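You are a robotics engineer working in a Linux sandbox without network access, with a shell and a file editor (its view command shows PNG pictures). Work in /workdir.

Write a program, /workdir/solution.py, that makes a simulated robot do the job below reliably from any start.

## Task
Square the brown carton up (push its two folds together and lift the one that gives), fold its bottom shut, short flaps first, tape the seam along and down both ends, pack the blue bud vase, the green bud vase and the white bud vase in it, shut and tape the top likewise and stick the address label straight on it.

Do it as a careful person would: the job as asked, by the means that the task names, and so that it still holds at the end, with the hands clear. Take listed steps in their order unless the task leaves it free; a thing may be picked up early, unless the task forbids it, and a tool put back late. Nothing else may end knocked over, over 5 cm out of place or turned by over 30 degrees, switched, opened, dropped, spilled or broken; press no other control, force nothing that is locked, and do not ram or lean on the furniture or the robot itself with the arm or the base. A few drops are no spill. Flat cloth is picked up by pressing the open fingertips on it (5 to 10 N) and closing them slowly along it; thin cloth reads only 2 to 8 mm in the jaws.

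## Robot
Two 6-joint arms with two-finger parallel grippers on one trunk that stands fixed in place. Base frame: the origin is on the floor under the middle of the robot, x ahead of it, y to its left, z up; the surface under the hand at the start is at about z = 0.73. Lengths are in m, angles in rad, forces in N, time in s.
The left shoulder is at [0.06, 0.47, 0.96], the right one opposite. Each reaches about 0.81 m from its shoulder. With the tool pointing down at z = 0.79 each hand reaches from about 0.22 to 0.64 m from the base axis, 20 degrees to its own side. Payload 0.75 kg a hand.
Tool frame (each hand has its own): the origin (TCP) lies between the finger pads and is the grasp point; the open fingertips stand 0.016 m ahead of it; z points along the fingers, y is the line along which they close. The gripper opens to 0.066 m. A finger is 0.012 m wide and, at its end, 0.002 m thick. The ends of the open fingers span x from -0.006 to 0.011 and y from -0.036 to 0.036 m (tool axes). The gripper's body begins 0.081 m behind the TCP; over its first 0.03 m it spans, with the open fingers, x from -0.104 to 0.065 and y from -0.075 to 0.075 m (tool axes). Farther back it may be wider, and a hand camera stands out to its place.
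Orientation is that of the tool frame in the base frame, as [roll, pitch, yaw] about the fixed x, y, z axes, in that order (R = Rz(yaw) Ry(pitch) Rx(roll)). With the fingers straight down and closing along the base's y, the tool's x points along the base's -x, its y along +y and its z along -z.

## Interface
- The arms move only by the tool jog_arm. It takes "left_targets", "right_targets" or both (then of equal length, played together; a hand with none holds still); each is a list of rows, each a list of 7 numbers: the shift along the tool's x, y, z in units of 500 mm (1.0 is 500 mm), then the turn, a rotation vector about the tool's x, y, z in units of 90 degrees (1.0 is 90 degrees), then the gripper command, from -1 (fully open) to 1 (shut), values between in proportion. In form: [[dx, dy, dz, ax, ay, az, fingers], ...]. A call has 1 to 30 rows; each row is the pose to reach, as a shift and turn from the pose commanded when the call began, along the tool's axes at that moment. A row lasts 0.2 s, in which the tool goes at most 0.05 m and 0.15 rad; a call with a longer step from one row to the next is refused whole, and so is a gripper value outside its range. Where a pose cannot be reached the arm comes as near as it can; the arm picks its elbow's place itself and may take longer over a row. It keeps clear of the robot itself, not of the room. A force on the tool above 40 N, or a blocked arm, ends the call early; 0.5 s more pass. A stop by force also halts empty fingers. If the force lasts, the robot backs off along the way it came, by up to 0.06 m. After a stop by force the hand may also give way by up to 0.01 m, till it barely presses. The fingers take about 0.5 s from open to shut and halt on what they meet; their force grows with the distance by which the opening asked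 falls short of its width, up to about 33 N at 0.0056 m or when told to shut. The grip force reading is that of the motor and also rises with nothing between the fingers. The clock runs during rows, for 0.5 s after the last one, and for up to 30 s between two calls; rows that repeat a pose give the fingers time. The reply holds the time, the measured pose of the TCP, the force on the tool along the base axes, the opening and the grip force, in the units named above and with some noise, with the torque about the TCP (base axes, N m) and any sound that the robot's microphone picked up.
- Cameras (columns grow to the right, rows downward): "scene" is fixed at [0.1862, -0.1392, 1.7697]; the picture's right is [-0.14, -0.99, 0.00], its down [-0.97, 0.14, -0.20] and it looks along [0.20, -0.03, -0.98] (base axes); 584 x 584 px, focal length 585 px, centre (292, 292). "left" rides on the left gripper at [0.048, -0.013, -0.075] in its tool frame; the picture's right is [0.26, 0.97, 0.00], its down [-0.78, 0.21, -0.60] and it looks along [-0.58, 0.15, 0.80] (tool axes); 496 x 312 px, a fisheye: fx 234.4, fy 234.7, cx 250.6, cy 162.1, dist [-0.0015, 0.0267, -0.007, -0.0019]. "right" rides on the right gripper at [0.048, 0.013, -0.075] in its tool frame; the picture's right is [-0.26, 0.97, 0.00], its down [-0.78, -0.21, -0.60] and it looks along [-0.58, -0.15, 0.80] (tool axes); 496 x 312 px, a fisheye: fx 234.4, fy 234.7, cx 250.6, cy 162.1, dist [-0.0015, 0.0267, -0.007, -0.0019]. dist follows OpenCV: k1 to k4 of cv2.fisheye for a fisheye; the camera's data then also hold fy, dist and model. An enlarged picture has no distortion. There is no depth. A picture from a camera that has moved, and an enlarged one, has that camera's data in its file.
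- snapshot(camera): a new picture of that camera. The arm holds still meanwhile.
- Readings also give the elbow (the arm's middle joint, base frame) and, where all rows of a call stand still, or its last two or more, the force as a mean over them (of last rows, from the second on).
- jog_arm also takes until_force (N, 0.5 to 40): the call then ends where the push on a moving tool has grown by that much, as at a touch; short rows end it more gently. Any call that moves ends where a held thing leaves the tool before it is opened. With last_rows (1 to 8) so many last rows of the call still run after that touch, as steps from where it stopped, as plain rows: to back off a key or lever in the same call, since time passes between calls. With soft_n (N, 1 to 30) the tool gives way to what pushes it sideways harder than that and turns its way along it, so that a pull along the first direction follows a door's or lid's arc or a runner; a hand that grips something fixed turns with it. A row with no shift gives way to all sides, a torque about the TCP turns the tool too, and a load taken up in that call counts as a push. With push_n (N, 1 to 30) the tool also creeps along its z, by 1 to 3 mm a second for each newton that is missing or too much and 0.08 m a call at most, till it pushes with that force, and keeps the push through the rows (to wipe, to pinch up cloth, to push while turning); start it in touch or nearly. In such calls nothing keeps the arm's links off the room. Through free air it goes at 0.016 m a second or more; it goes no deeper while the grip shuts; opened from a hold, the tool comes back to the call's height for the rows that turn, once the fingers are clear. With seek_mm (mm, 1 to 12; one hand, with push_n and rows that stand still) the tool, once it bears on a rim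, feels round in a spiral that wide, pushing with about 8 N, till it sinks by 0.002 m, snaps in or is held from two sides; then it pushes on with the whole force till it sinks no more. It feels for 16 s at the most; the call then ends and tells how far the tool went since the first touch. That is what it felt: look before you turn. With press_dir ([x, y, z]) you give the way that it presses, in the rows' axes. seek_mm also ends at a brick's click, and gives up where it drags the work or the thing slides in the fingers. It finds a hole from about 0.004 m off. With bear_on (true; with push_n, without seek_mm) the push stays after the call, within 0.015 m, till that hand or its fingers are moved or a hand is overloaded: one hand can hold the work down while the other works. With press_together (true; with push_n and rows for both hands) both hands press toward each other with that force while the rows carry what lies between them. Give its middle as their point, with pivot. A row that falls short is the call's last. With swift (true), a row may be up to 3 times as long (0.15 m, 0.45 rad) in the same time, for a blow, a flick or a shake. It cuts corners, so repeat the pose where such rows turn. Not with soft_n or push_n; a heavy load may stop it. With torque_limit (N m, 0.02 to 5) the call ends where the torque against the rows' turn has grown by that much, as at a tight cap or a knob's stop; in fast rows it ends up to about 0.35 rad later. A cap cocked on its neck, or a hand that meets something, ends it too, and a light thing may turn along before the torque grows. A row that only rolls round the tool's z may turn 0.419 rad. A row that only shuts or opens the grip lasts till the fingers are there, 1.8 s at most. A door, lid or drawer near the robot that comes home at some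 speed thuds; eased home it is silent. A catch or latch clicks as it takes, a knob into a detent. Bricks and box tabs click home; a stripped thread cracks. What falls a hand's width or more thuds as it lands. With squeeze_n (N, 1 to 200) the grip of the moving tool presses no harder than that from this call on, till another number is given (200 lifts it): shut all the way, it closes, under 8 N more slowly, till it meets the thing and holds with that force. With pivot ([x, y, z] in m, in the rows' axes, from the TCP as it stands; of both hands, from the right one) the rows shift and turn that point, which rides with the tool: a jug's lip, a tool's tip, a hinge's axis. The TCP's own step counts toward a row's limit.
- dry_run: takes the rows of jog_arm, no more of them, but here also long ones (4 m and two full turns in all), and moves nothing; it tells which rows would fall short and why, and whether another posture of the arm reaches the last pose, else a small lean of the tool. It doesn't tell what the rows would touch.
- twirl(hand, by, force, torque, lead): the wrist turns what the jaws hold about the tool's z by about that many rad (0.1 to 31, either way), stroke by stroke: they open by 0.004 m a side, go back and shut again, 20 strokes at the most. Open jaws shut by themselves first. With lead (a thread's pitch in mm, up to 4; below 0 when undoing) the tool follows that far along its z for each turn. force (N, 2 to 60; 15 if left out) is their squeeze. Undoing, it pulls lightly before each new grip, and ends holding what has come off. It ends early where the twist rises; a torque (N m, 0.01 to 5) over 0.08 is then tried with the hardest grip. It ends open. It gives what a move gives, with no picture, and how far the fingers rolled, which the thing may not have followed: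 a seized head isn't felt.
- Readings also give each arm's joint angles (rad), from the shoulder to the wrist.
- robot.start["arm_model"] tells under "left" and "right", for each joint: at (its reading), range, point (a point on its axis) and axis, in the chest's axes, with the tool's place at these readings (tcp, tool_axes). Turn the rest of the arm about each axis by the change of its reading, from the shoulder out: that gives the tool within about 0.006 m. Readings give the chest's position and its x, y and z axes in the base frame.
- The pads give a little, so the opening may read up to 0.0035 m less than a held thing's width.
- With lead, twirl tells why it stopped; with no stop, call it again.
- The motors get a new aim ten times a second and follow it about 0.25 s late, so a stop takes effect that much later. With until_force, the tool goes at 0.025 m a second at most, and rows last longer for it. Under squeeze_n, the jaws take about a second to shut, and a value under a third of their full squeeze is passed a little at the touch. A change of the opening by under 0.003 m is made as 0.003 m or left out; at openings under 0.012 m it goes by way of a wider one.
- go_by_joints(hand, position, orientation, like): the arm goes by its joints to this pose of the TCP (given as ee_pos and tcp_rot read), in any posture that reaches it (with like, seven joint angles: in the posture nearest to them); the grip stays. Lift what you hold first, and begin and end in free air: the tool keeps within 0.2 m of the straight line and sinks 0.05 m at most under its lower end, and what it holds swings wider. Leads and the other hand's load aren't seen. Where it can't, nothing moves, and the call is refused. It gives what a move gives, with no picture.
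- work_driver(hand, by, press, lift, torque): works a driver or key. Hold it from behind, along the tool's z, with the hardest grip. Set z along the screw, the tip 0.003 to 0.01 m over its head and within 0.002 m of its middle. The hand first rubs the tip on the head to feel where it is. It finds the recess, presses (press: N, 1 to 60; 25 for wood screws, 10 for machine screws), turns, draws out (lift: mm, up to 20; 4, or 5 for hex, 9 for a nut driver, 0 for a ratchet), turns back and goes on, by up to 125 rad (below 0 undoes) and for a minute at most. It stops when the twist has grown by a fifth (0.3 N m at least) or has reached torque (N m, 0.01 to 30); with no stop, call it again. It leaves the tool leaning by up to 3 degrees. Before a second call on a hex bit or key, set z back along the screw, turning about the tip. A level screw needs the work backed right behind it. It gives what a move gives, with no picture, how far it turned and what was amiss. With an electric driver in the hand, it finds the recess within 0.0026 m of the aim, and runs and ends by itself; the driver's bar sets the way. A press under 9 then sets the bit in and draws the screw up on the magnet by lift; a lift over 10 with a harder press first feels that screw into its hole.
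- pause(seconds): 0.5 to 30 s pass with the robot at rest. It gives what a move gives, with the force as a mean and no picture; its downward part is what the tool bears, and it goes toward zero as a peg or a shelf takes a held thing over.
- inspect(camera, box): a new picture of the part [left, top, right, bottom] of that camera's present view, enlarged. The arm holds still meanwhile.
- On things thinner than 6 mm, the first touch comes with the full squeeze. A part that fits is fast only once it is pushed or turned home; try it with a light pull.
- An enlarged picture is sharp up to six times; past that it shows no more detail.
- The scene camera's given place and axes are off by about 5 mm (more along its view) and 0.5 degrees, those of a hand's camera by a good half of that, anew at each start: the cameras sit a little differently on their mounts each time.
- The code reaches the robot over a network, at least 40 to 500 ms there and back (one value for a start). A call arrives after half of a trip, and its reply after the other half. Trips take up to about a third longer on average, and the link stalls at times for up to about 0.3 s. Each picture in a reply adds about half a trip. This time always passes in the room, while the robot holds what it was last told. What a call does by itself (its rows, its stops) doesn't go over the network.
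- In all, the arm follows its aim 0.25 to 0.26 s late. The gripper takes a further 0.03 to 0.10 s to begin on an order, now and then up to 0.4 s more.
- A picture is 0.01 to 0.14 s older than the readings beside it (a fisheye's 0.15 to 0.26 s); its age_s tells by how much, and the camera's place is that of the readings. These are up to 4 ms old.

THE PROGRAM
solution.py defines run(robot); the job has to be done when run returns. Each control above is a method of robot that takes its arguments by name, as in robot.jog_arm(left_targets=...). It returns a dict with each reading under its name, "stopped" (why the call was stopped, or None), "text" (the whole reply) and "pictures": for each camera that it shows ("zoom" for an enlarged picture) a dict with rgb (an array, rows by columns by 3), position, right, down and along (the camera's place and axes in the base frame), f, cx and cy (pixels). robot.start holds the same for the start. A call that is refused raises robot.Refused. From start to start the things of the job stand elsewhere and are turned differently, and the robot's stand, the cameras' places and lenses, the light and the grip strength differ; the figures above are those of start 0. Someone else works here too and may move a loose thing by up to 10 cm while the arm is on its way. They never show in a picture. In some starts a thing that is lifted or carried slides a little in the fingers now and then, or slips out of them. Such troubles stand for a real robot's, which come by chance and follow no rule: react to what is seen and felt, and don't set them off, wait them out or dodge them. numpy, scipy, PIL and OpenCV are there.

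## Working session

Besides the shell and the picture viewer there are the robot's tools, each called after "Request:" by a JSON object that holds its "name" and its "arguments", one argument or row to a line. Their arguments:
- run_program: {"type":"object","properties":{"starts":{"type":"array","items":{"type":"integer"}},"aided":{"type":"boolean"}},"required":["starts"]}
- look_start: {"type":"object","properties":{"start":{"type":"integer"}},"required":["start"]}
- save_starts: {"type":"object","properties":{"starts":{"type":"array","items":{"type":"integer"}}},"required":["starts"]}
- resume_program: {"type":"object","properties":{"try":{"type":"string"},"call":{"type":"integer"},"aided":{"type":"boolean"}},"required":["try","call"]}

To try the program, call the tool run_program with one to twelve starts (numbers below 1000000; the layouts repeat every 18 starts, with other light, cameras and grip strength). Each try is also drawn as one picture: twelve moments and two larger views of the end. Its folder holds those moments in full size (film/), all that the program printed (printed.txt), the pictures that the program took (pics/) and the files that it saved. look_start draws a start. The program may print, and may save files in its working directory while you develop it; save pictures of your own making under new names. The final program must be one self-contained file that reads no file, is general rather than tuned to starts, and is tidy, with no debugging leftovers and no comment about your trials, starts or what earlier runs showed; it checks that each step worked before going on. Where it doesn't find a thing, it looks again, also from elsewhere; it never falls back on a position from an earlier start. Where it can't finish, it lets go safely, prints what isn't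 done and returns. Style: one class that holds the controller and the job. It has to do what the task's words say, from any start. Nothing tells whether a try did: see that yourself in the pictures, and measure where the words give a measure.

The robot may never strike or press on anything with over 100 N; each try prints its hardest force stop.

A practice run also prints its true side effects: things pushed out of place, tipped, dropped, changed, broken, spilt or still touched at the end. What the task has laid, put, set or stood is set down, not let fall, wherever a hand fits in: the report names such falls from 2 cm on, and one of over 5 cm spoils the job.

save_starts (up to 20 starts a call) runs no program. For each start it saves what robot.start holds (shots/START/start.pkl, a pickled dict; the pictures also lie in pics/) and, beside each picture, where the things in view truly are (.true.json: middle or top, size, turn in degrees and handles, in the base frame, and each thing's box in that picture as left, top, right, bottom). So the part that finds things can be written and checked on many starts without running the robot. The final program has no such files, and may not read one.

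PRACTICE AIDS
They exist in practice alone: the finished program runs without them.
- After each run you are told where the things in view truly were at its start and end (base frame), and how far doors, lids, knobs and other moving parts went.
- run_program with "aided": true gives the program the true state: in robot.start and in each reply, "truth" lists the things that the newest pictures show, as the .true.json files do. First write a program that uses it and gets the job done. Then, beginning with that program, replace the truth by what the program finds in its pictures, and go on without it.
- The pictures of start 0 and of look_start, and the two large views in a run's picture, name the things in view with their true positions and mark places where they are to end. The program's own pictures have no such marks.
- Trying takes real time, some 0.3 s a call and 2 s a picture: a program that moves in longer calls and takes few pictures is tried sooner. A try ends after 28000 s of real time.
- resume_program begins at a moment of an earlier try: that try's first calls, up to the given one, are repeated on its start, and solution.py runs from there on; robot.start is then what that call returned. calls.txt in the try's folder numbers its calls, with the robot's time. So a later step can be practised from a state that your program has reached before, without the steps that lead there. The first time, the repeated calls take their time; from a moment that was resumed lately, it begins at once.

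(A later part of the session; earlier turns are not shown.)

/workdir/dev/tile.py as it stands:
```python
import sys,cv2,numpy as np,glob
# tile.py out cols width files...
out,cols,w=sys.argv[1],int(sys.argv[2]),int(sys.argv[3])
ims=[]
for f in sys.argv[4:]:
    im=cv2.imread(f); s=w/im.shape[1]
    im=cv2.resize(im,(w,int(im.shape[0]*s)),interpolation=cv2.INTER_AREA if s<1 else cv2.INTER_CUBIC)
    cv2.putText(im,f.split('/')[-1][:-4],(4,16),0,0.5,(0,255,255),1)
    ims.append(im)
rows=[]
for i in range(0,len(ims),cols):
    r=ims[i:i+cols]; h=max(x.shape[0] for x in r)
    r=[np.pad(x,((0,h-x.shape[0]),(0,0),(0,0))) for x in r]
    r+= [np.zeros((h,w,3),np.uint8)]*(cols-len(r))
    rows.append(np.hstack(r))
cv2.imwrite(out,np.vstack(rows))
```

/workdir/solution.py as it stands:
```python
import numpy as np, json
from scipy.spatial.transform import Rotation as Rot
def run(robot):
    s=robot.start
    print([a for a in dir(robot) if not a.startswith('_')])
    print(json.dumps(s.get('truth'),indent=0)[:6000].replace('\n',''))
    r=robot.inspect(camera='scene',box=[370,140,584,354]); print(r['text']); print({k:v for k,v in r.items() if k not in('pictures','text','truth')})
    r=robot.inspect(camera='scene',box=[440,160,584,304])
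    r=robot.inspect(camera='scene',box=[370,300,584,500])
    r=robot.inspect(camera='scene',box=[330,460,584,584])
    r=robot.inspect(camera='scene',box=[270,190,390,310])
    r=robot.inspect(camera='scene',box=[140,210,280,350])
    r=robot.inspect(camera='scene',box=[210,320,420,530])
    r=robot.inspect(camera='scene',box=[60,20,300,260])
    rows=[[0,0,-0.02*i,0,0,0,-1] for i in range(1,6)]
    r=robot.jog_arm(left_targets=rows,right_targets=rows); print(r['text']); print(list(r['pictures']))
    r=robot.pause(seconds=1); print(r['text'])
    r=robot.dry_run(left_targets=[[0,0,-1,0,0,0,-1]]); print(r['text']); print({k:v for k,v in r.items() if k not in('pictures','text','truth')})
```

View /workdir/view/a.png

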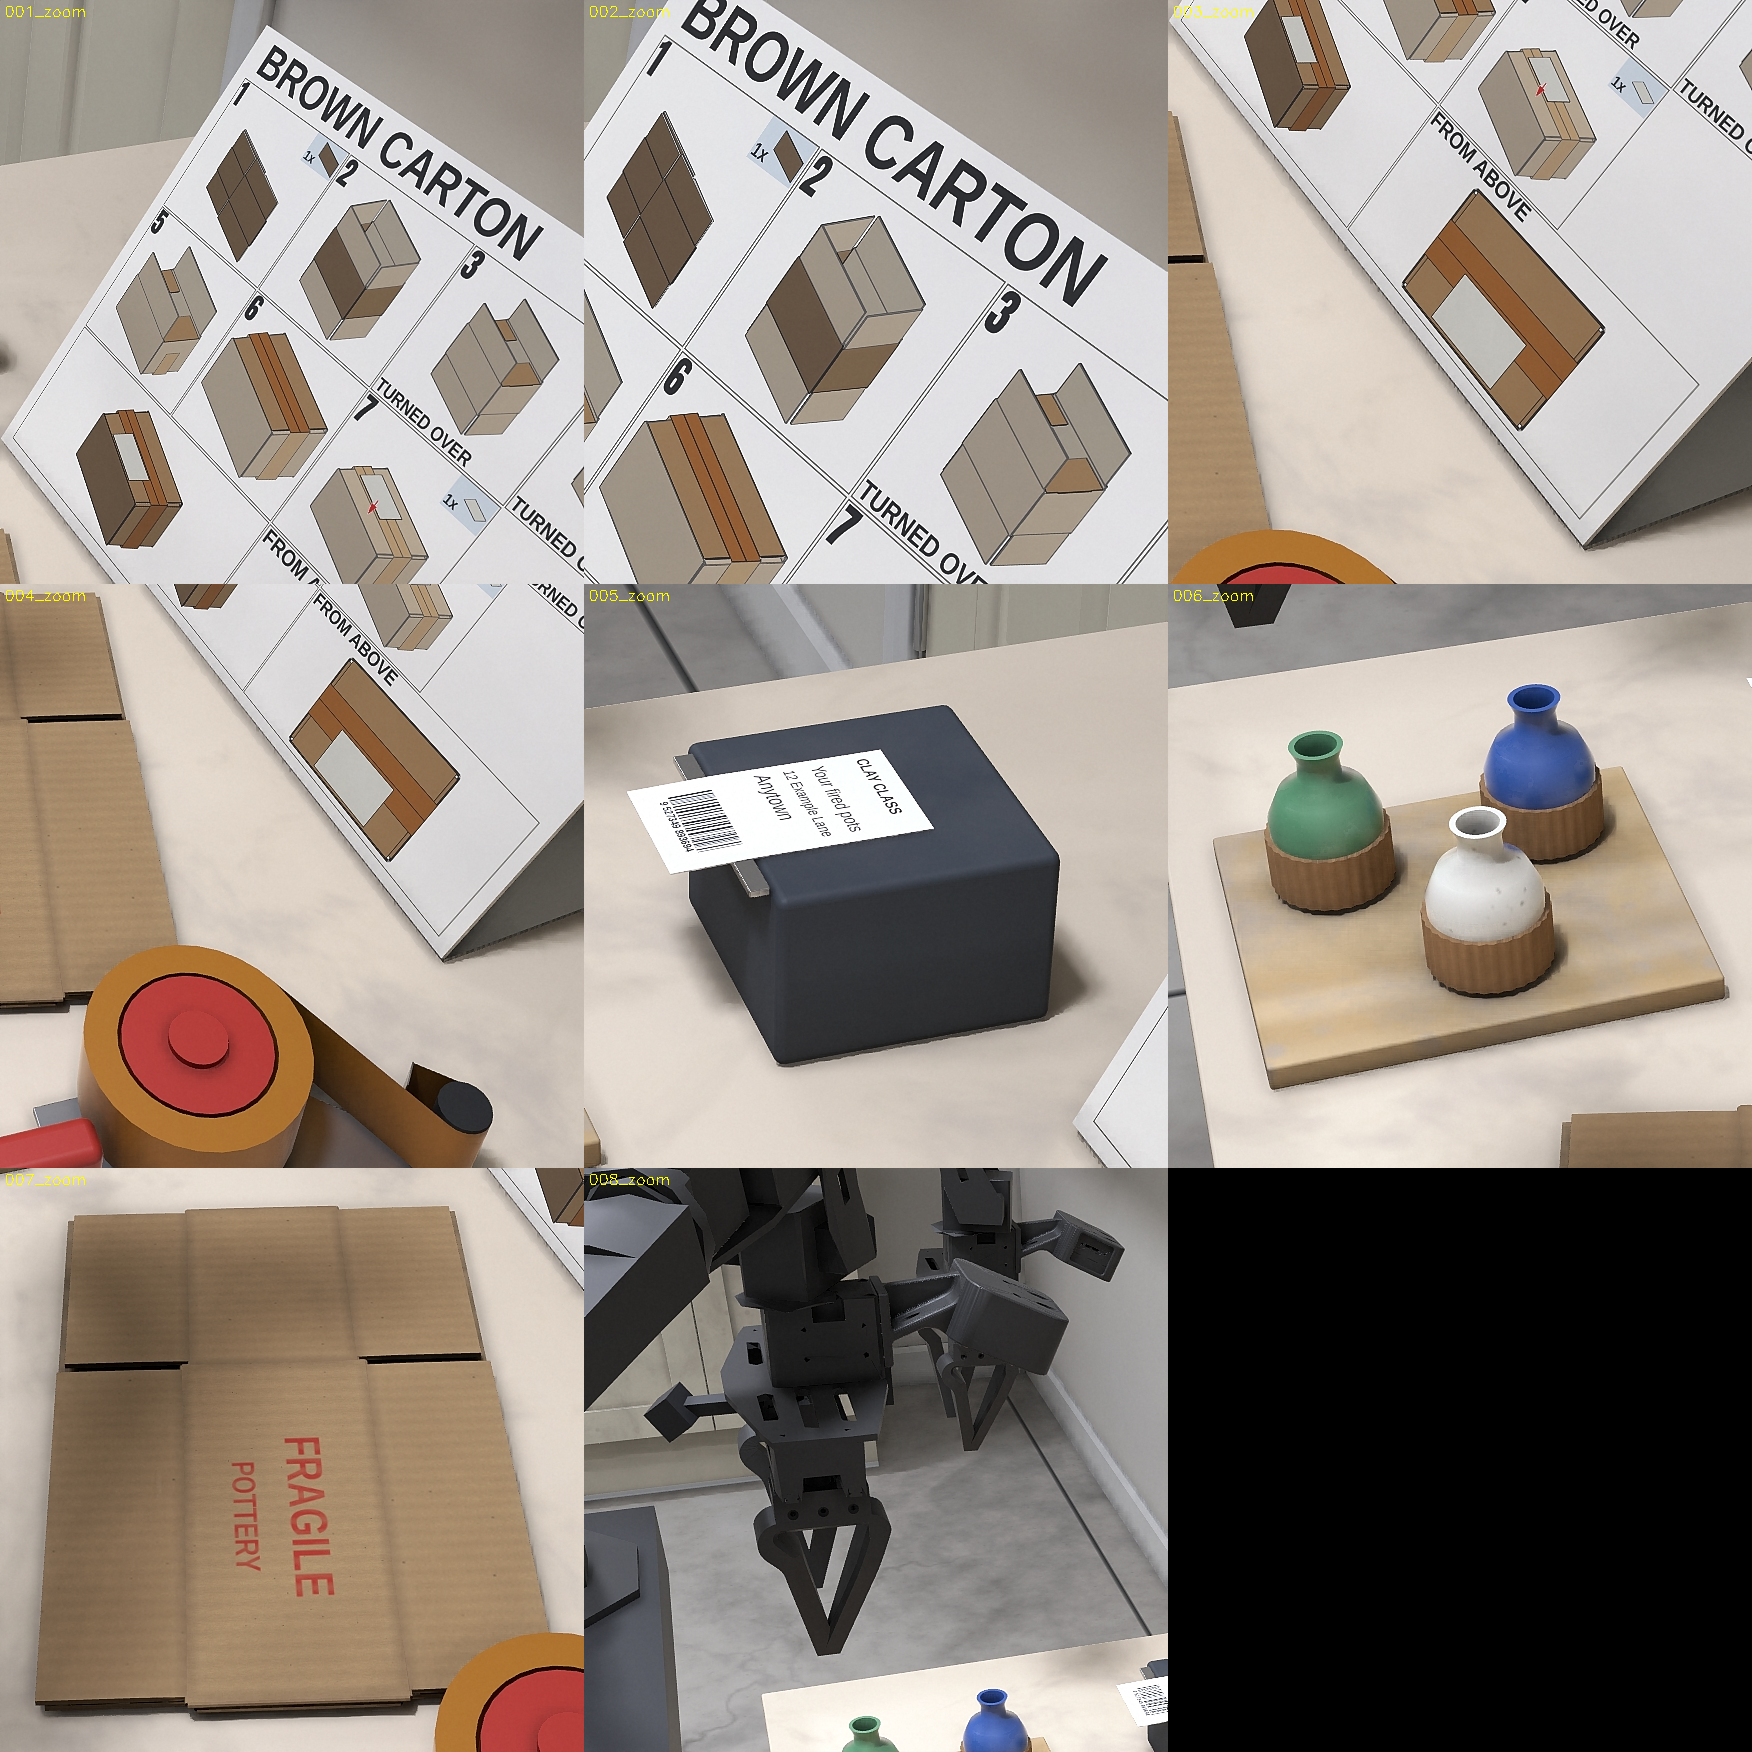

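```bash
cd /workdir
cat > dev/core.py <<'E'
import numpy as np, cv2, pickle, os
from scipy.spatial.transform import Rotation as Rot
np.set_printoptions(precision=4, suppress=True, linewidth=200)
SIDES=('left','right')
SIGN={'left':-1.0,'right':1.0}
SHOULDER={'left':np.array([0.06,0.47,0.96]),'right':np.array([0.06,-0.47,0.96])}
UPPER,BEND,FORE,HAND=0.30594,0.1962,0.3,0.1997
QMIN=np.array([-3.054,-1.815,0.035,-3.054,-1.8326,-3.054]); QMAX=np.array([3.054,1.2217,3.1067,3.054,2.199,3.054])
def rx(a): c,s=np.cos(a),np.sin(a); return np.array([[1,0,0],[0,c,-s],[0,s,c]])
def ry(a): c,s=np.cos(a),np.sin(a); return np.array([[c,0,s],[0,1,0],[-s,0,c]])
def rz(a): c,s=np.cos(a),np.sin(a); return np.array([[c,-s,0],[s,c,0],[0,0,1]])
def pose(p,R=None):
    T=np.eye(4); T[:3,3]=p
    if R is not None: T[:3,:3]=R
    return T
def inv(T):
    return pose(-T[:3,:3].T@T[:3,3],T[:3,:3].T)
def unit(v): v=np.asarray(v,float); return v/np.linalg.norm(v)
def wrap(a): return (a+np.pi)%(2*np.pi)-np.pi
def rotvec(R): return Rot.from_matrix(R).as_rotvec()
def rot(v): return Rot.from_rotvec(v).as_matrix()
def frame(z,x=None,y=None):
    z=unit(z)
    if x is not None:
        x=unit(x-np.dot(x,z)*z); y=np.cross(z,x)
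    else:
        y=unit(y-np.dot(y,z)*z); x=np.cross(y,z)
    return np.column_stack([x,y,z])
DOWN=np.diag([-1.0,1,-1])
def down(yaw=0.0): return rz(yaw)@DOWN
def chain(side,q):
    s=SIGN[side]; R1=rz(s*q[0]); P0=SHOULDER[side]
    E=P0+R1@ry(q[1]+BEND)@[0,0,UPPER]
    R3=R1@ry(q[1]+q[2]); W=E+R3[:,2]*FORE
    R4=R3@rz(s*q[3]); R=R4@ry(q[4])@rz(s*q[5])
    axes=[s*R1[:,2],R1[:,1],R1[:,1],s*R3[:,2],R4[:,1],s*R[:,2]]
    return pose(W+R[:,2]*HAND,R),[P0,P0,E,W,W,W],axes
def fk(side,q): return chain(side,q)[0]
def jac(side,q):
    T,P,A=chain(side,q)
    return np.array([np.r_[np.cross(a,T[:3,3]-p),a] for p,a in zip(P,A)]).T
def ik_all(side,T):
    s=SIGN[side]; W=T[:3,3]-HAND*T[:3,2]-SHOULDER[side]
    h=np.arctan2(W[1],W[0]); r=np.hypot(W[0],W[1]); d=np.hypot(r,W[2])
    c=(d*d-UPPER**2-FORE**2)/(2*UPPER*FORE)
    if abs(c)>1: return []
    e=np.arccos(c)
    q2=np.arctan2(r,W[2])-np.arctan2(FORE*np.sin(e),UPPER+FORE*np.cos(e))-BEND; q3=e+BEND
    M=(rz(h)@ry(q2+q3)).T@T[:3,:3]
    b=np.arccos(np.clip(M[2,2],-1,1)); a=np.arctan2(M[1,2],M[0,2]); g=np.arctan2(M[2,1],-M[2,0])
    return [np.array([s*h,q2,q3,s*a,b,s*g]),np.array([s*h,q2,q3,s*wrap(a+np.pi),-b,s*wrap(g+np.pi)])]
def ik(side,T,near):
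    c=ik_all(side,T)
    if not c: return None
    for q in c:
        for j in (3,5): q[j]=near[j]+wrap(q[j]-near[j])
    return min(c,key=lambda q:np.abs(q-near).sum())
def blend(A,B,t):
    return pose(A[:3,3]+(B[:3,3]-A[:3,3])*t,A[:3,:3]@rot(rotvec(A[:3,:3].T@B[:3,:3])*t))
def gap(A,B): return np.linalg.norm(A[:3,3]-B[:3,3]),np.linalg.norm(rotvec(A[:3,:3].T@B[:3,:3]))
def shifted(T,d): return pose(T[:3,3]+d,T[:3,:3])

class Lab:
    def __init__(self,robot):
        self.robot=robot; self.log=[]; self.truth={}; self.pics=[]
        self.T={}; self.q={}; self.F={}; self.open={}
        r=robot.start
        if 'left_ee_pos' not in r: r=robot.pause(seconds=0.5)
        self.read(r)
        self.cmd={s:self.T[s].copy() for s in SIDES}
        self.grip={s:-1.0 for s in SIDES}
    def read(self,r):
        self.last=r
        for s in SIDES:
            if s+'_ee_pos' in r:
                self.T[s]=pose(r[s+'_ee_pos'],Rot.from_euler('xyz',r[s+'_tcp_rot']).as_matrix())
                self.q[s]=np.delete(np.array(r[s+'_joint angles']),2)
                self.F[s]=np.r_[r.get(s+'_mean force',r[s+'_force']),r[s+'_wrist_torque']]
                self.open[s]=r[s+'_opening']
        if r.get('truth'):
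            self.things=r['truth']
            for t in r['truth']: self.truth[t['name']]=t
        return r
    def note(self,kind):
        self.log.append(dict(kind=kind,cmd={s:self.cmd[s].copy() for s in SIDES},r={k:v for k,v in self.last.items() if k!='pictures'}))
    def play(self,paths,grips=None,**opt):
        n=max(len(p) for p in paths.values()); grips=grips or {}
        for i in range(0,n,30):
            args={}; end={}
            for s,p in paths.items():
                p=list(p)+[p[-1]]*(n-len(p)); g=grips.get(s,self.grip[s]); Ci=inv(self.cmd[s]); rows=[]
                for T in p[i:i+30]:
                    D=Ci@T; rows.append([float(v) for v in np.r_[D[:3,3]/0.5,rotvec(D[:3,:3])/(np.pi/2),g]]); end[s]=T
                args[s+'_targets']=rows; self.grip[s]=g
            r=self.read(self.robot.jog_arm(**args,**opt))
            for s in end: self.cmd[s]=end[s].copy()
            self.note('jog')
            if r['stopped']:
                print('STOP',r['stopped']); self.stopped(r,list(end)); return r
        return r
    def stopped(self,r,sides):
        for s in sides: self.cmd[s]=self.T[s].copy()
    def line(self,A,B,step=0.03,turn=0.13):
        d,a=gap(A,B); n=max(1,int(np.ceil(max(d/step,a/turn))))
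        return [blend(A,B,(i+1)/n) for i in range(n)]
    def move(self,step=0.03,turn=0.13,grips=None,opt={},**goals):
        paths={}
        for s,G in goals.items():
            G=G if isinstance(G,list) else [G]; p=[]; A=self.cmd[s]
            for B in G: p+=self.line(A,B,step,turn); A=B
            paths[s]=p
        return self.play(paths,grips,**opt)
    def fingers(self,s,g,**opt): return self.play({s:[self.cmd[s]]*2},{s:g},**opt)
    def snap(self,cam,tag=''):
        r=self.read(self.robot.snapshot(camera=cam)); p=r['pictures'][cam]
        self.pics.append(dict(p,tag=tag,cam=cam,T=dict(self.T),q=dict(self.q),truth=r.get('truth'))); return p
    def zoom(self,cam,box,tag=''):
        r=self.read(self.robot.inspect(camera=cam,box=[int(b) for b in box])); p=r['pictures']['zoom']
        self.pics.append(dict(p,tag=tag,cam=cam+'z',T=dict(self.T),q=dict(self.q),truth=r.get('truth'))); return p
    def zoom_at(self,P,half=0.15,tag=''):
        c=self.scene; u=project(c,P)[0]; h=half*c['f']/np.dot(np.array(P)-c['position'],c['along'])
        u=np.clip(u,h,584-h)
        return self.zoom('scene',[u[0]-h,u[1]-h,u[0]+h,u[1]+h],tag)
    def save(self):
        pickle.dump(dict(log=self.log,pics=self.pics),open('lab.pkl','wb'))
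def project(c,P):
    d=np.atleast_2d(P)-c['position']; x,y,z=d@c['right'],d@c['down'],d@c['along']
    if c.get('model')=='fisheye':
        r=np.hypot(x,y)+1e-12; t=np.arctan2(r,z); k=c['dist']; td=t*(1+k[0]*t**2+k[1]*t**4+k[2]*t**6+k[3]*t**8)
        return np.column_stack([c['cx']+c['f']*td*x/r,c['cy']+c['fy']*td*y/r])
    return np.column_stack([c['cx']+c['f']*x/z,c['cy']+c['f']*y/z])
def rays(c,uv):
    uv=np.atleast_2d(np.asarray(uv,float)); x=(uv[:,0]-c['cx'])/c['f']; y=(uv[:,1]-c['cy'])/c.get('fy',c['f']); z=np.ones_like(x)
    if c.get('model')=='fisheye':
        td=np.hypot(x,y)+1e-12; t=td.copy(); k=c['dist']
        for _ in range(8): t=td/(1+k[0]*t**2+k[1]*t**4+k[2]*t**6+k[3]*t**8)
        x,y,z=np.sin(t)*x/td,np.sin(t)*y/td,np.cos(t)
    d=np.outer(x,c['right'])+np.outer(y,c['down'])+np.outer(z,c['along'])
    return d/np.linalg.norm(d,axis=1,keepdims=True)
def on_plane(c,uv,z):
    d=rays(c,uv); return c['position']+d*((z-c['position'][2])/d[:,2])[:,None]
E
cat > dev/mk.sh <<'E'
#!/bin/bash
# mk.sh exp.py : solution.py = core + experiment
cd /workdir; cat dev/core.py "$@" > solution.py; python3 -m py_compile solution.py
E
chmod +x dev/mk.sh
python3 - <<'E'
import sys; sys.path.insert(0,'dev')
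from core import *
for st in range(4):
    d=pickle.load(open(f'shots/{st}/start.pkl','rb'))
    for s in SIDES:
        q=np.delete(d['arm_model'][s]['at'],2); T=fk(s,q)
        print(T[:3,3]-d[s+'_ee_pos'],T[:3,3]-d['arm_model'][s]['tcp']-[0,0,.96],rotvec(T[:3,:3].T@Rot.from_euler('xyz',d[s+'_tcp_rot']).as_matrix()),ik(s,T,q)-q)
E
cat > dev/e1.py <<'E'
def run(robot):
    L=Lab(robot); L.scene=robot.start['pictures']['scene']
    print(os.getcwd(), os.listdir('.'))
    G=np.array([0.42,-0.56,0.76])
    L.move(right=pose([0.33,-0.30,0.98],down()),left=pose([0.35,0.3,1.0],down()))
    L.snap('scene'); g=L.truth.get('red tape gun'); print(g)
    G=np.array(g['centre']); a=np.radians(g['yaw'])
    L.zoom_at(G,0.17); L.zoom_at(G+rz(a)@[0.10,0,0],0.07); L.zoom_at(G+rz(a)@[-0.08,0,0],0.09)
    r=L.read(robot.go_by_joints(hand='right',position=[0.36,-0.40,0.95],orientation=[np.pi,0,np.pi])); print(r['text'])
    L.cmd['right']=pose([0.36,-0.40,0.95],down()); L.note('joints')
    N=G+rz(a)@[0.10,0,0]
    for P,yaw,pitch in [(G+[0,0,0.17],a,0),(N+[0,0,0.1],a,0),(N+[0,0,0.08],a+1.2,0),(N+[0,0,0.08],a-1.2,0),(N+[0,0.1,0.04],a-1.57,0.35),(N+[0,-0.1,0.04],a+1.57,0.35),(G+rz(a)@[-0.1,0,0.08],a,0)]:
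        T=pose(P,rz(yaw)@ry(-pitch)@DOWN)
        up=lambda X: pose([X[0,3],X[1,3],max(X[2,3],0.87)],X[:3,:3])
        L.move(right=[up(L.cmd['right']),up(T),T]); L.snap('right')
        print(P,L.T['right'][:3,3]-P,L.F['right'])
    L.move(right=shifted(L.cmd['right'],[0,0,0.1]))
    L.move(right=pose([0.35,-0.4,0.98],down()))
    rng=np.random.default_rng(0)
    for i in range(40):
        g={}
        for s in SIDES:
            while True:
                T=pose([rng.uniform(0.3,0.52),-SIGN[s]*rng.uniform(0.13,0.4),rng.uniform(0.92,1.05)],rot(rng.normal(size=3)*[0.3,0.3,0.5])@DOWN)
                q=ik(s,T,L.q[s])
                if q is not None and (q>QMIN+0.2).all() and (q<QMAX-0.2).all() and q[4]>0.4: break
            g[s]=T
        L.move(**g); L.read(robot.pause(seconds=0.6)); L.note('pause')
    L.save()
E
dev/mk.sh dev/e1.py
```

```text
[0.0002 0.0001 0.0003] [-0.     -0.      0.0001] [-0.0013 -0.0014 -0.0017] [0. 0. 0. 0. 0. 0.]
[0.0001 0.0001 0.0001] [-0.      0.      0.0001] [ 0.0008 -0.0012  0.0004] [ 0. -0.  0.  0.  0.  0.]
[-0.0001 -0.0004 -0.0001] [ 0.     -0.0001  0.0001] [-0.0004 -0.     -0.0006] [ 0.  0.  0.  0. -0.  0.]
[-0.0002 -0.      0.0002] [0.     0.0001 0.0001] [0.0011 0.0001 0.0002] [ 0.  0.  0.  0. -0.  0.]
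[ 0.0001 -0.0001  0.0001] [ 0.     -0.0001  0.0001] [-0.0003 -0.0007 -0.0009] [ 0. -0.  0.  0. -0.  0.]
[0.0001 0.0001 0.    ] [-0.      0.0001  0.0001] [0.0002 0.0001 0.0018] [ 0. -0.  0.  0. -0.  0.]
[ 0.0001  0.0001 -0.    ] [ 0.     -0.0001 -0.    ] [ 0.0004 -0.0005 -0.0011] [ 0. -0. -0.  0.  0.  0.]
[0. 0. 0.] [0.     0.     0.0001] [ 0.0004 -0.0001  0.0009] [-0.  0. -0.  0.  0.  0.]
```

Request:
{"name": "run_program", "arguments": {
  "starts": [12],
  "aided": true
}}

```text
start 12: the program crashed; ended at 3 s after 2 calls; force stops 0; side effects: none; picture: runs/004_start12/film.png
truly, at the start (base frame, m): brown carton middle [0.361, -0.284, 0.732], turned -46.0 degrees; bud vase middle [0.359, -0.016, 0.777], turned -98.0 degrees; brown carton inside top [0.331, -0.313, 0.798], turned -46.0 degrees; bud vase middle [0.364, 0.08, 0.777], turned -98.0 degrees; bud vase middle [0.28, 0.038, 0.777], turned -98.0 degrees; address label middle [0.491, -0.092, 0.805], turned -92.0 degrees; vase board middle [0.323, 0.038, 0.736], turned 82.0 degrees; brown carton back bottom flap middle [0.392, -0.434, 0.74], turned to 0.0 degrees (shut 90.0, open 0.0); brown carton back wall middle [0.451, -0.378, 0.74], turned to 178.0 degrees (shut 90.0, open 0.0); brown carton front bottom flap middle [0.302, -0.34, 0.732], turned to 0.1 degrees (shut 90.0, open 0.0); brown carton back top flap middle [0.51, -0.322, 0.74], turned to -0.2 degrees (shut 90.0, open 0.0); brown carton left bottom flap middle [0.281, -0.312, 0.738], turned to 0.0 degrees (shut 90.0, open 0.0); brown carton left wall middle [0.337, -0.259, 0.738], turned to 2.0 degrees (shut 90.0, open 0.0); brown carton front top flap middle [0.42, -0.228, 0.732], turned to 0.0 degrees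 (shut 90.0, open 0.0); label feeder middle [0.523, -0.093, 0.767], turned -92.0 degrees; brown carton left top flap middle [0.393, -0.205, 0.738], turned to 0.0 degrees (shut 90.0, open 0.0)
truly, at the end (base frame, m): brown carton middle [0.361, -0.284, 0.732], turned -46.0 degrees; bud vase middle [0.359, -0.016, 0.777], turned -98.0 degrees; brown carton inside top [0.331, -0.313, 0.798], turned -46.0 degrees; bud vase middle [0.364, 0.08, 0.777], turned -98.0 degrees; bud vase middle [0.28, 0.038, 0.777], turned -98.0 degrees; address label middle [0.491, -0.092, 0.805], turned -92.0 degrees; brown carton left wall middle [0.337, -0.259, 0.738], turned to 2.0 degrees (shut 90.0, open 0.0); brown carton left bottom flap middle [0.281, -0.312, 0.738], turned to 0.0 degrees (shut 90.0, open 0.0); brown carton front bottom flap middle [0.302, -0.34, 0.732], turned to 0.1 degrees (shut 90.0, open 0.0); brown carton left top flap middle [0.393, -0.205, 0.738], turned to 0.0 degrees (shut 90.0, open 0.0); brown carton front top flap middle [0.42, -0.228, 0.732], turned to 0.0 degrees (shut 90.0, open 0.0); brown carton back wall middle [0.451, -0.378, 0.74], turned to 178.0 degrees (shut 90.0, open 0.0); brown carton back bottom flap middle [0.392, -0.434, 0.74], turned to 0.0 degrees (shut 90.0, open 0.0); brown carton back top flap middle [0.51, -0.322, 0.74], turned to -0.2 degrees (shut 90.0, open 0.0); label feeder middle [0.523, -0.093, 0.767], turned -92.0 degrees; vase board middle [0.323, 0.038, 0.736], turned 82.0 degrees
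truly, parts that move: brown carton back bottom flap turns from 90 (shut) to 0 (open) degrees: 0 at the start, 0 to 0 on the way, 0 at the end; brown carton back wall turns from 90 (shut) to 0 (open) degrees: 178 at the start, 178 to 178 on the way, 178 at the end; brown carton front bottom flap turns from 90 (shut) to 0 (open) degrees: 0.1 at the start, 0.1 to 0.1 on the way, 0.1 at the end; brown carton back top flap turns from 90 (shut) to 0 (open) degrees: -0.2 at the start, -0.2 to -0.2 on the way, -0.2 at the end; brown carton left bottom flap turns from 90 (shut) to 0 (open) degrees: 0 at the start, 0 to 0 on the way, 0 at the end; brown carton left wall turns from 90 (shut) to 0 (open) degrees: 2 at the start, 2 to 2 on the way, 2 at the end; brown carton front top flap turns from 90 (shut) to 0 (open) degrees: 0 at the start, 0 to 0 on the way, 0 at the end; brown carton left top flap turns from 90 (shut) to 0 (open) degrees: 0 at the start, 0 to 0 on the way, 0 at the end
/workdir/runs/004_start12 ['.link', 'solution.py', 'printed.txt', 'pics']
None
Traceback (most recent call last):
  File "solution.py", line 148, in run
    G=np.array(g['centre']); a=np.radians(g['yaw'])
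               ~^^^^^^^^^^
TypeError: 'NoneType' object is not subscriptable
```

```bash
cd /workdir; python3 - <<'E'
import re
s=open('dev/e1.py').read()
s=s.replace("""g=L.truth.get('red tape gun'); print(g)
    G=np.array(g['centre']); a=np.radians(g['yaw'])""","""n,h=on_plane(L.scene,[[533,298],[455,428]],0.78); G=(n+h)/2; G[2]=0.76; a=np.arctan2(*(n-h)[1::-1]); print(G,a)""")
s=s.replace("print(P,L.T","print(L.truth.get('red tape gun'),P,L.T")
open('dev/e1.py','w').write(s)
E
dev/mk.sh dev/e1.py
```

```text
(no output)
```

Request:
{"name": "run_program", "arguments": {
  "starts": [12],
  "aided": true
}}

```text
start 12: the program ran to its end; ended at 218 s after 103 calls; force stops 0; side effects: none; picture: runs/005_start12/film.png
truly, at the start (base frame, m): brown carton middle [0.361, -0.284, 0.732], turned -46.0 degrees; bud vase middle [0.359, -0.016, 0.777], turned -98.0 degrees; brown carton inside top [0.331, -0.313, 0.798], turned -46.0 degrees; bud vase middle [0.364, 0.08, 0.777], turned -98.0 degrees; bud vase middle [0.28, 0.038, 0.777], turned -98.0 degrees; address label middle [0.491, -0.092, 0.805], turned -92.0 degrees; vase board middle [0.323, 0.038, 0.736], turned 82.0 degrees; brown carton back bottom flap middle [0.392, -0.434, 0.74], turned to 0.0 degrees (shut 90.0, open 0.0); brown carton back wall middle [0.451, -0.378, 0.74], turned to 178.0 degrees (shut 90.0, open 0.0); brown carton front bottom flap middle [0.302, -0.34, 0.732], turned to 0.1 degrees (shut 90.0, open 0.0); brown carton back top flap middle [0.51, -0.322, 0.74], turned to -0.2 degrees (shut 90.0, open 0.0); brown carton left bottom flap middle [0.281, -0.312, 0.738], turned to 0.0 degrees (shut 90.0, open 0.0); brown carton left wall middle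 [0.337, -0.259, 0.738], turned to 2.0 degrees (shut 90.0, open 0.0); brown carton front top flap middle [0.42, -0.228, 0.732], turned to 0.0 degrees (shut 90.0, open 0.0); label feeder middle [0.523, -0.093, 0.767], turned -92.0 degrees; brown carton left top flap middle [0.393, -0.205, 0.738], turned to 0.0 degrees (shut 90.0, open 0.0)
truly, at the end (base frame, m): brown carton middle [0.361, -0.284, 0.732], turned -46.0 degrees; bud vase middle [0.359, -0.016, 0.777], turned -98.0 degrees; brown carton inside top [0.331, -0.313, 0.798], turned -46.0 degrees; bud vase middle [0.364, 0.08, 0.777], turned -98.0 degrees; bud vase middle [0.28, 0.038, 0.777], turned -98.0 degrees; address label middle [0.491, -0.092, 0.805], turned -92.0 degrees; brown carton left top flap middle [0.393, -0.205, 0.738], turned to 0.0 degrees (shut 90.0, open 0.0); brown carton left wall middle [0.337, -0.259, 0.738], turned to 2.0 degrees (shut 90.0, open 0.0); brown carton front top flap middle [0.42, -0.228, 0.732], turned to 0.0 degrees (shut 90.0, open 0.0); label feeder middle [0.523, -0.093, 0.767], turned -92.0 degrees; vase board middle [0.323, 0.038, 0.736], turned 82.0 degrees; brown carton left bottom flap middle [0.281, -0.312, 0.738], turned to 0.0 degrees (shut 90.0, open 0.0); brown carton front bottom flap middle [0.302, -0.34, 0.732], turned to 0.1 degrees (shut 90.0, open 0.0); brown carton back top flap middle [0.51, -0.322, 0.74], turned to -0.2 degrees (shut 90.0, open 0.0); brown carton back wall middle [0.451, -0.378, 0.74], turned to 178.0 degrees (shut 90.0, open 0.0); brown carton back bottom flap middle [0.392, -0.434, 0.74], turned to 0.0 degrees (shut 90.0, open 0.0)
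truly, parts that move: brown carton back bottom flap turns from 90 (shut) to 0 (open) degrees: 0 at the start, 0 to 0 on the way, 0 at the end; brown carton back wall turns from 90 (shut) to 0 (open) degrees: 178 at the start, 178 to 178 on the way, 178 at the end; brown carton front bottom flap turns from 90 (shut) to 0 (open) degrees: 0.1 at the start, 0.1 to 0.1 on the way, 0.1 at the end; brown carton back top flap turns from 90 (shut) to 0 (open) degrees: -0.2 at the start, -0.2 to -0.2 on the way, -0.2 at the end; brown carton left bottom flap turns from 90 (shut) to 0 (open) degrees: 0 at the start, 0 to 0 on the way, 0 at the end; brown carton left wall turns from 90 (shut) to 0 (open) degrees: 2 at the start, 2 to 2 on the way, 2 at the end; brown carton front top flap turns from 90 (shut) to 0 (open) degrees: 0 at the start, 0 to 0 on the way, 0 at the end; brown carton left top flap turns from 90 (shut) to 0 (open) degrees: 0 at the start, 0 to 0 on the way, 0 at the end
8.3, -4.6, 1.2]
left_wrist_torque: [0.19, 0.17, 0.02]
left_opening: 0.0659
left_grasp_force: 0.1
left_joint angles: [0.527, -0.042, 0.0, 1.834, 0.012, 1.365, 0.522]
left_elbow: [0.1002, 0.4458, 1.2621]
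right_ee_pos: [0.3599, -0.3992, 0.9436]
right_tcp_rot: [-3.133, -0.023, -3.14]
right_force: [11.2, 3.3, 2.6]
right_wrist_torque: [-0.11, 0.3, -0.02]
right_opening: 0.0659
right_grasp_force: 0.0
right_joint angles: [0.234, -0.072, 0.0, 2.054, -0.003, 1.183, 0.234]
right_elbow: [0.0971, -0.461, 1.263]
chest position: [0.0002, 0.0, 0.9601]
chest axes: [[1.0, 0.0, 0.0], [0.0, 1.0, 0.0], [0.0, 0.0, 1.0]]
{'name': 'red tape gun', 'centre': [0.376, -0.656, 0.759], 'size': [0.307, 0.125, 0.058], 'yaw': -8.0, 'tilt': 0, 'foot_top_z': [0.73, 0.788], 'handles': [[0.281, -0.66, 0.759]]} [ 0.3759 -0.6774  0.93  ] [-0.0038  0.0021 -0.0038] [-11.3    8.3   -2.    -0.2   -0.23   0.04]
{'name': 'red tape gun', 'centre': [0.376, -0.656, 0.759], 'size': [0.307, 0.125, 0.058], 'yaw': -8.0, 'tilt': 0, 'foot_top_z': [0.73, 0.788], 'handles': [[0.281, -0.66, 0.759]]} [ 0.4731 -0.7006  0.86  ] [-0.0068  0.0016 -0.0055] [-13.8    7.1    1.     0.14   0.3    0.04]
{'name': 'red tape gun', 'centre': [0.376, -0.656, 0.759], 'size': [0.307, 0.125, 0.058], 'yaw': -8.0, 'tilt': 0, 'foot_top_z': [0.73, 0.788], 'handles': [[0.281, -0.66, 0.759]]} [ 0.4731 -0.7006  0.84  ] [-0.     -0.0007 -0.0005] [ 3.1  -2.3   5.5   0.15  0.25 -0.01]
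{'name': 'red tape gun', 'centre': [0.376, -0.656, 0.759], 'size': [0.307, 0.125, 0.058], 'yaw': -8.0, 'tilt': 0, 'foot_top_z': [0.73, 0.788], 'handles': [[0.281, -0.66, 0.759]]} [ 0.4731 -0.7006  0.84  ] [-0.0003 -0.0002 -0.0004] [ 4.2  -1.2   5.7   0.18  0.26 -0.01]
{'name': 'red tape gun', 'centre': [0.376, -0.656, 0.759], 'size': [0.307, 0.125, 0.058], 'yaw': -8.0, 'tilt': 0, 'foot_top_z': [0.73, 0.788], 'handles': [[0.281, -0.66, 0.759]]} [ 0.4731 -0.6006  0.8   ] [-0.0015  0.0008 -0.0006] [ 3.4  -0.8   5.8   0.02  0.27 -0.1 ]
{'name': 'red tape gun', 'centre': [0.376, -0.656, 0.759], 'size': [0.307, 0.125, 0.058], 'yaw': -8.0, 'tilt': 0, 'foot_top_z': [0.73, 0.788], 'handles': [[0.281, -0.66, 0.759]]} [ 0.4731 -0.8006  0.8   ] [-0.0003  0.0012 -0.0021] [ 4.5  -4.2   4.3   0.1   0.21  0.09]
{'name': 'red tape gun', 'centre': [0.376, -0.656, 0.759], 'size': [0.307, 0.125, 0.058], 'yaw': -8.0, 'tilt': 0, 'foot_top_z': [0.73, 0.788], 'handles': [[0.281, -0.66, 0.759]]} [ 0.2786 -0.6542  0.84  ] [ 0.0002 -0.0012  0.0003] [ 1.4  -2.8   6.6   0.2   0.18 -0.02]
```

```bash
cd /workdir; ls runs/005*/pics
```

```text
000_left.json
000_left.png
000_right.json
000_right.png
000_scene.json
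000_scene.png
002_scene.json
002_scene.png
003_zoom.json
003_zoom.png
004_zoom.json
004_zoom.png
005_zoom.json
005_zoom.png
009_right.json
009_right.png
011_right.json
011_right.png
014_right.json
014_right.png
017_right.json
017_right.png
019_right.json
019_right.png
023_right.json
023_right.png
026_right.json
026_right.png
```

```bash
cd /workdir; python3 dev/tile.py view/a.png 3 584 runs/005*/pics/00[3-5]_zoom.png;  python3 dev/tile.py view/b.png 2 800 runs/005*/pics/0{11,14,17,19,23,26}_right.png
```

```text
(no output)
```

View /workdir/view/a.png

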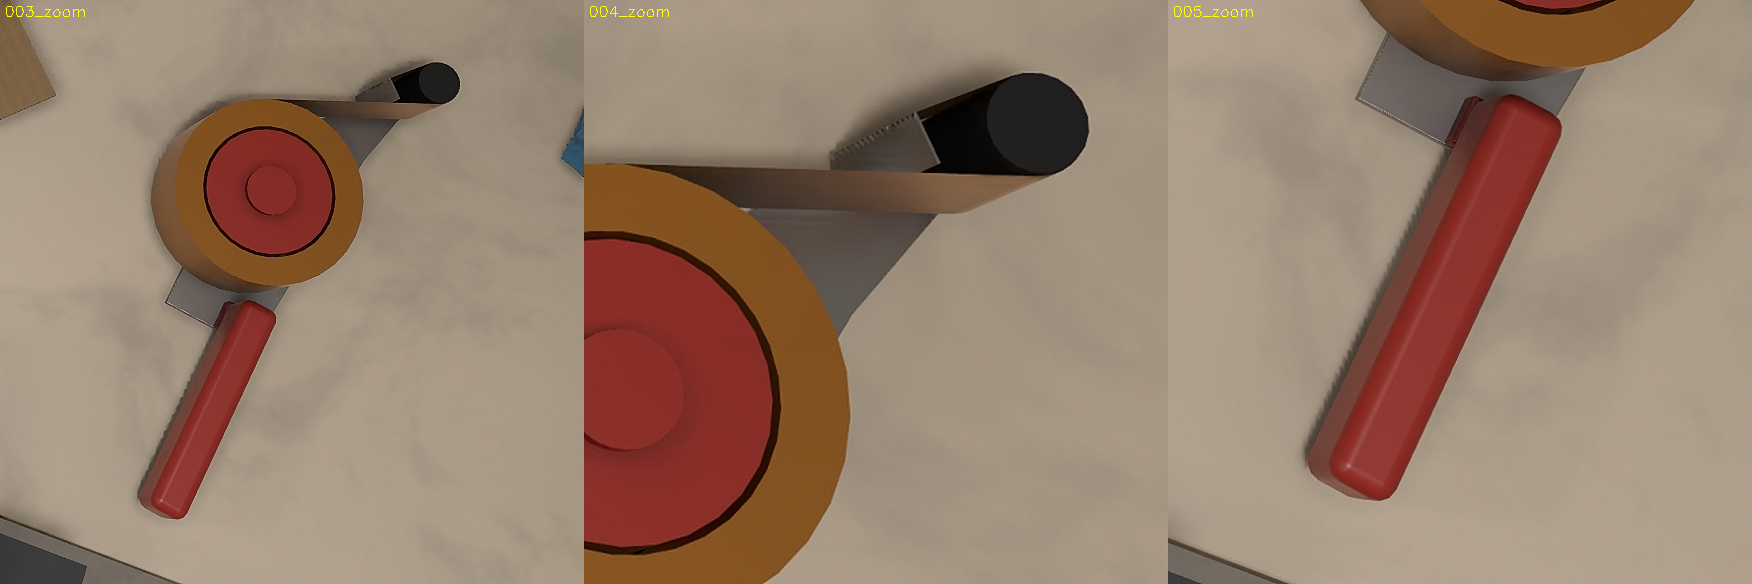

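View /workdir/view/b.png

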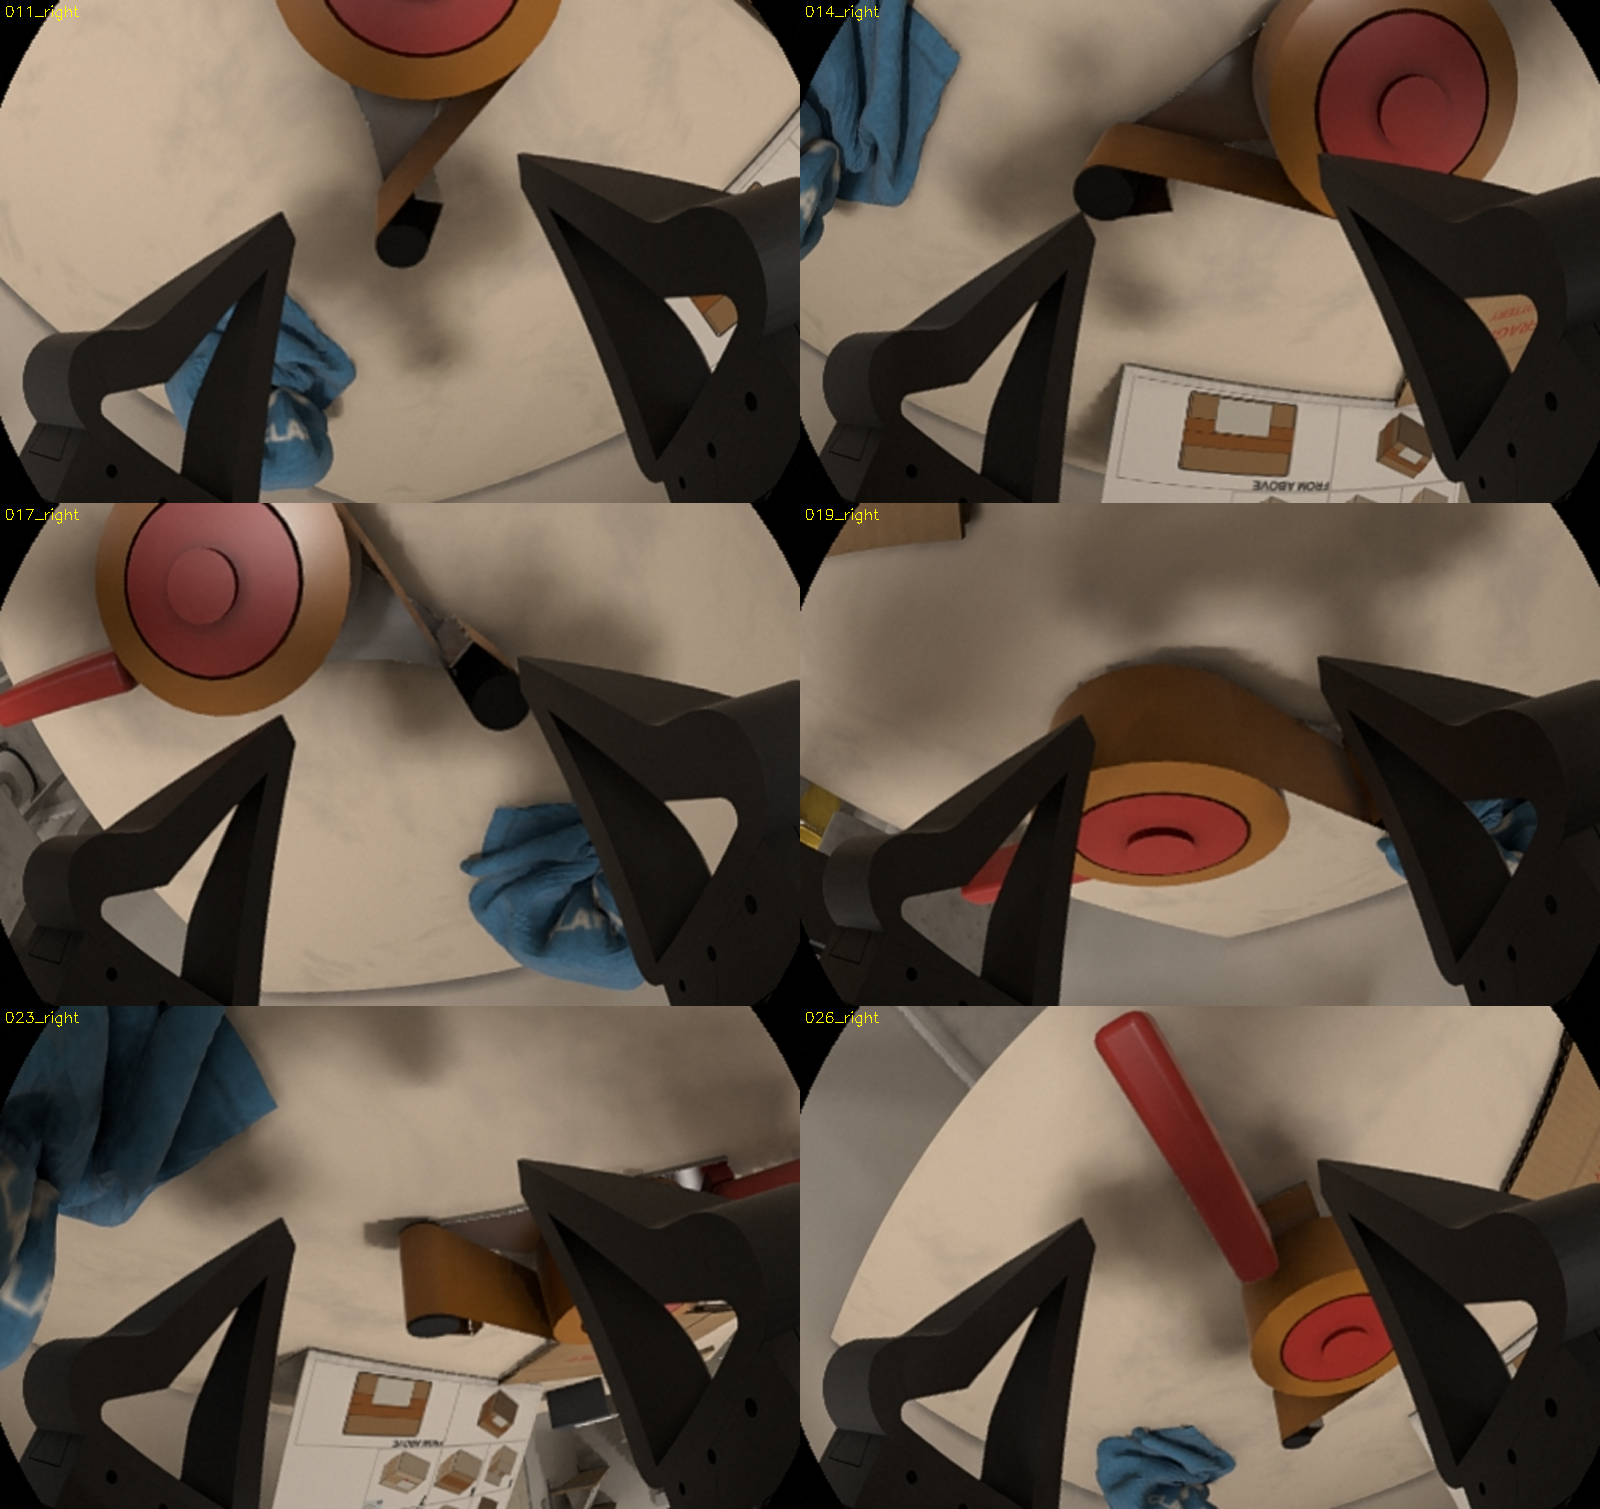

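```bash
cd /workdir; cat > dev/an1.py <<'E'
import sys; sys.path.insert(0,'dev')
from core import *
D=pickle.load(open('runs/005_start12/lab.pkl','rb'))
def ortho(c,C,yaw,z,half,res):
    n=int(2*half/res); g=(np.arange(n)-n/2)*res
    X,Y=np.meshgrid(g,-g)
    P=np.stack([X,Y,0*X],-1).reshape(-1,3)@rz(yaw).T+[C[0],C[1],z]
    uv=project(c,P).reshape(n,n,2).astype(np.float32)
    return cv2.remap(c['rgb'],uv[...,0],uv[...,1],cv2.INTER_CUBIC)[:,:,::-1].copy()
P=D['pics']
a=ortho(P[1],[0.376,-0.656],np.radians(-8),0.786,0.2,0.00025)
b=ortho(P[2],[0.376,-0.656],np.radians(-8),0.786,0.2,0.00025)
m=b.sum(2)>0; a[m]=b[m]
for k in range(-20,21):
    x=800+k*40; cv2.line(a,(x,0),(x,1600),(0,255,0) if k%5==0 else (90,120,90),1); cv2.line(a,(0,x),(1600,x),(0,255,0) if k%5==0 else (90,120,90),1)
cv2.imwrite('view/a.png',a[440:1160])
# sag / friction
for s in SIDES:
    E=[];TAU=[];Q=[]
    for l in D['log'][-80:]:
        if l['kind']!='pause': continue
        r=l['r']; q=np.delete(r[s+'_joint angles'],2); qc=ik(s,l['cmd'][s],q)
        F=np.r_[r[s+'_mean force'],r[s+'_wrist_torque']]
        E.append(qc-q); TAU.append(jac(s,q).T@F); Q.append(q)
    E=np.array(E);TAU=np.array(TAU);Q=np.array(Q)
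    print(s,'err mean',E.mean(0),'sd',E.std(0)); print(' tau sd',TAU.std(0),TAU.mean(0))
    for j in range(6):
        A=np.column_stack([TAU[:,j],np.ones(len(E))]); k=np.linalg.lstsq(A,E[:,j],rcond=None)[0]
        print(j,'kp',1/k[0],'off',k[1],'res',(E[:,j]-A@k).std())
    dP=np.array([np.array(l['r'][s+'_ee_pos'])-l['cmd'][s][:3,3] for l in D['log'][-80:] if l['kind']=='pause']); print(dP.mean(0),dP.std(0))
    dP=np.array([np.array(l['r'][s+'_ee_pos'])-l['cmd'][s][:3,3] for l in D['log'][-80:] if l['kind']=='jog']); print(dP.mean(0),dP.std(0))
E
python3 dev/an1.py
```

```text
left err mean [ 0.0037 -0.0015 -0.0006 -0.0116 -0.0011  0.006 ] sd [0.0038 0.0162 0.0083 0.0047 0.0058 0.0052]
 tau sd [0.6822 0.8018 3.6572 0.2305 2.5125 0.0308] [-0.0855  0.6121  0.4659  0.0328  0.2084 -0.0056]
0 kp -751.1930536133242 off 0.0036185724226062243 res 0.003690408649128158
1 kp 117.77944347313652 off -0.00665011070117878 res 0.014679952926556931
2 kp -692.4196010251618 off 7.138969977125702e-05 res 0.006410269073060956
3 kp -154.7269246571165 off -0.011377828316499482 res 0.004415532994993347
4 kp 1561.111470072341 off -0.0012624708965609259 res 0.005562530741256396
5 kp -21.17013939631069 off 0.005706174401561651 res 0.0049425321377086955
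[-0.0006 -0.0005 -0.0006] [0.0018 0.0012 0.0052]
[-0.0006 -0.0005 -0.0007] [0.0023 0.0015 0.0052]
right err mean [ 0.0003 -0.0191 -0.0044 -0.0002 -0.0013  0.0008] sd [0.003  0.0162 0.0085 0.0049 0.005  0.005 ]
 tau sd [0.8475 1.1123 4.1589 0.2866 2.7486 0.0366] [ 0.0135  0.5783  0.1828 -0.033   0.0884 -0.0024]
0 kp 8693.560170977924 off 0.0002618221442792776 res 0.003027025010844383
1 kp 218.48032577824284 off -0.021795157804599015 res 0.015416233260415217
2 kp -563.7806837125787 off -0.004122688764682592 res 0.004234410637384927
3 kp 1844.8826698437774 off -0.00014114500249730083 res 0.004852926683497082
4 kp 2258.1435636632664 off -0.0012904567207178991 res 0.004835753534534447
5 kp -46.125124531597436 off 0.0007554306588336151 res 0.004973051336043117
[-0.0008 -0.0005 -0.0094] [0.0023 0.0013 0.0056]
[-0.0008 -0.0006 -0.0095] [0.0026 0.0015 0.0057]
```

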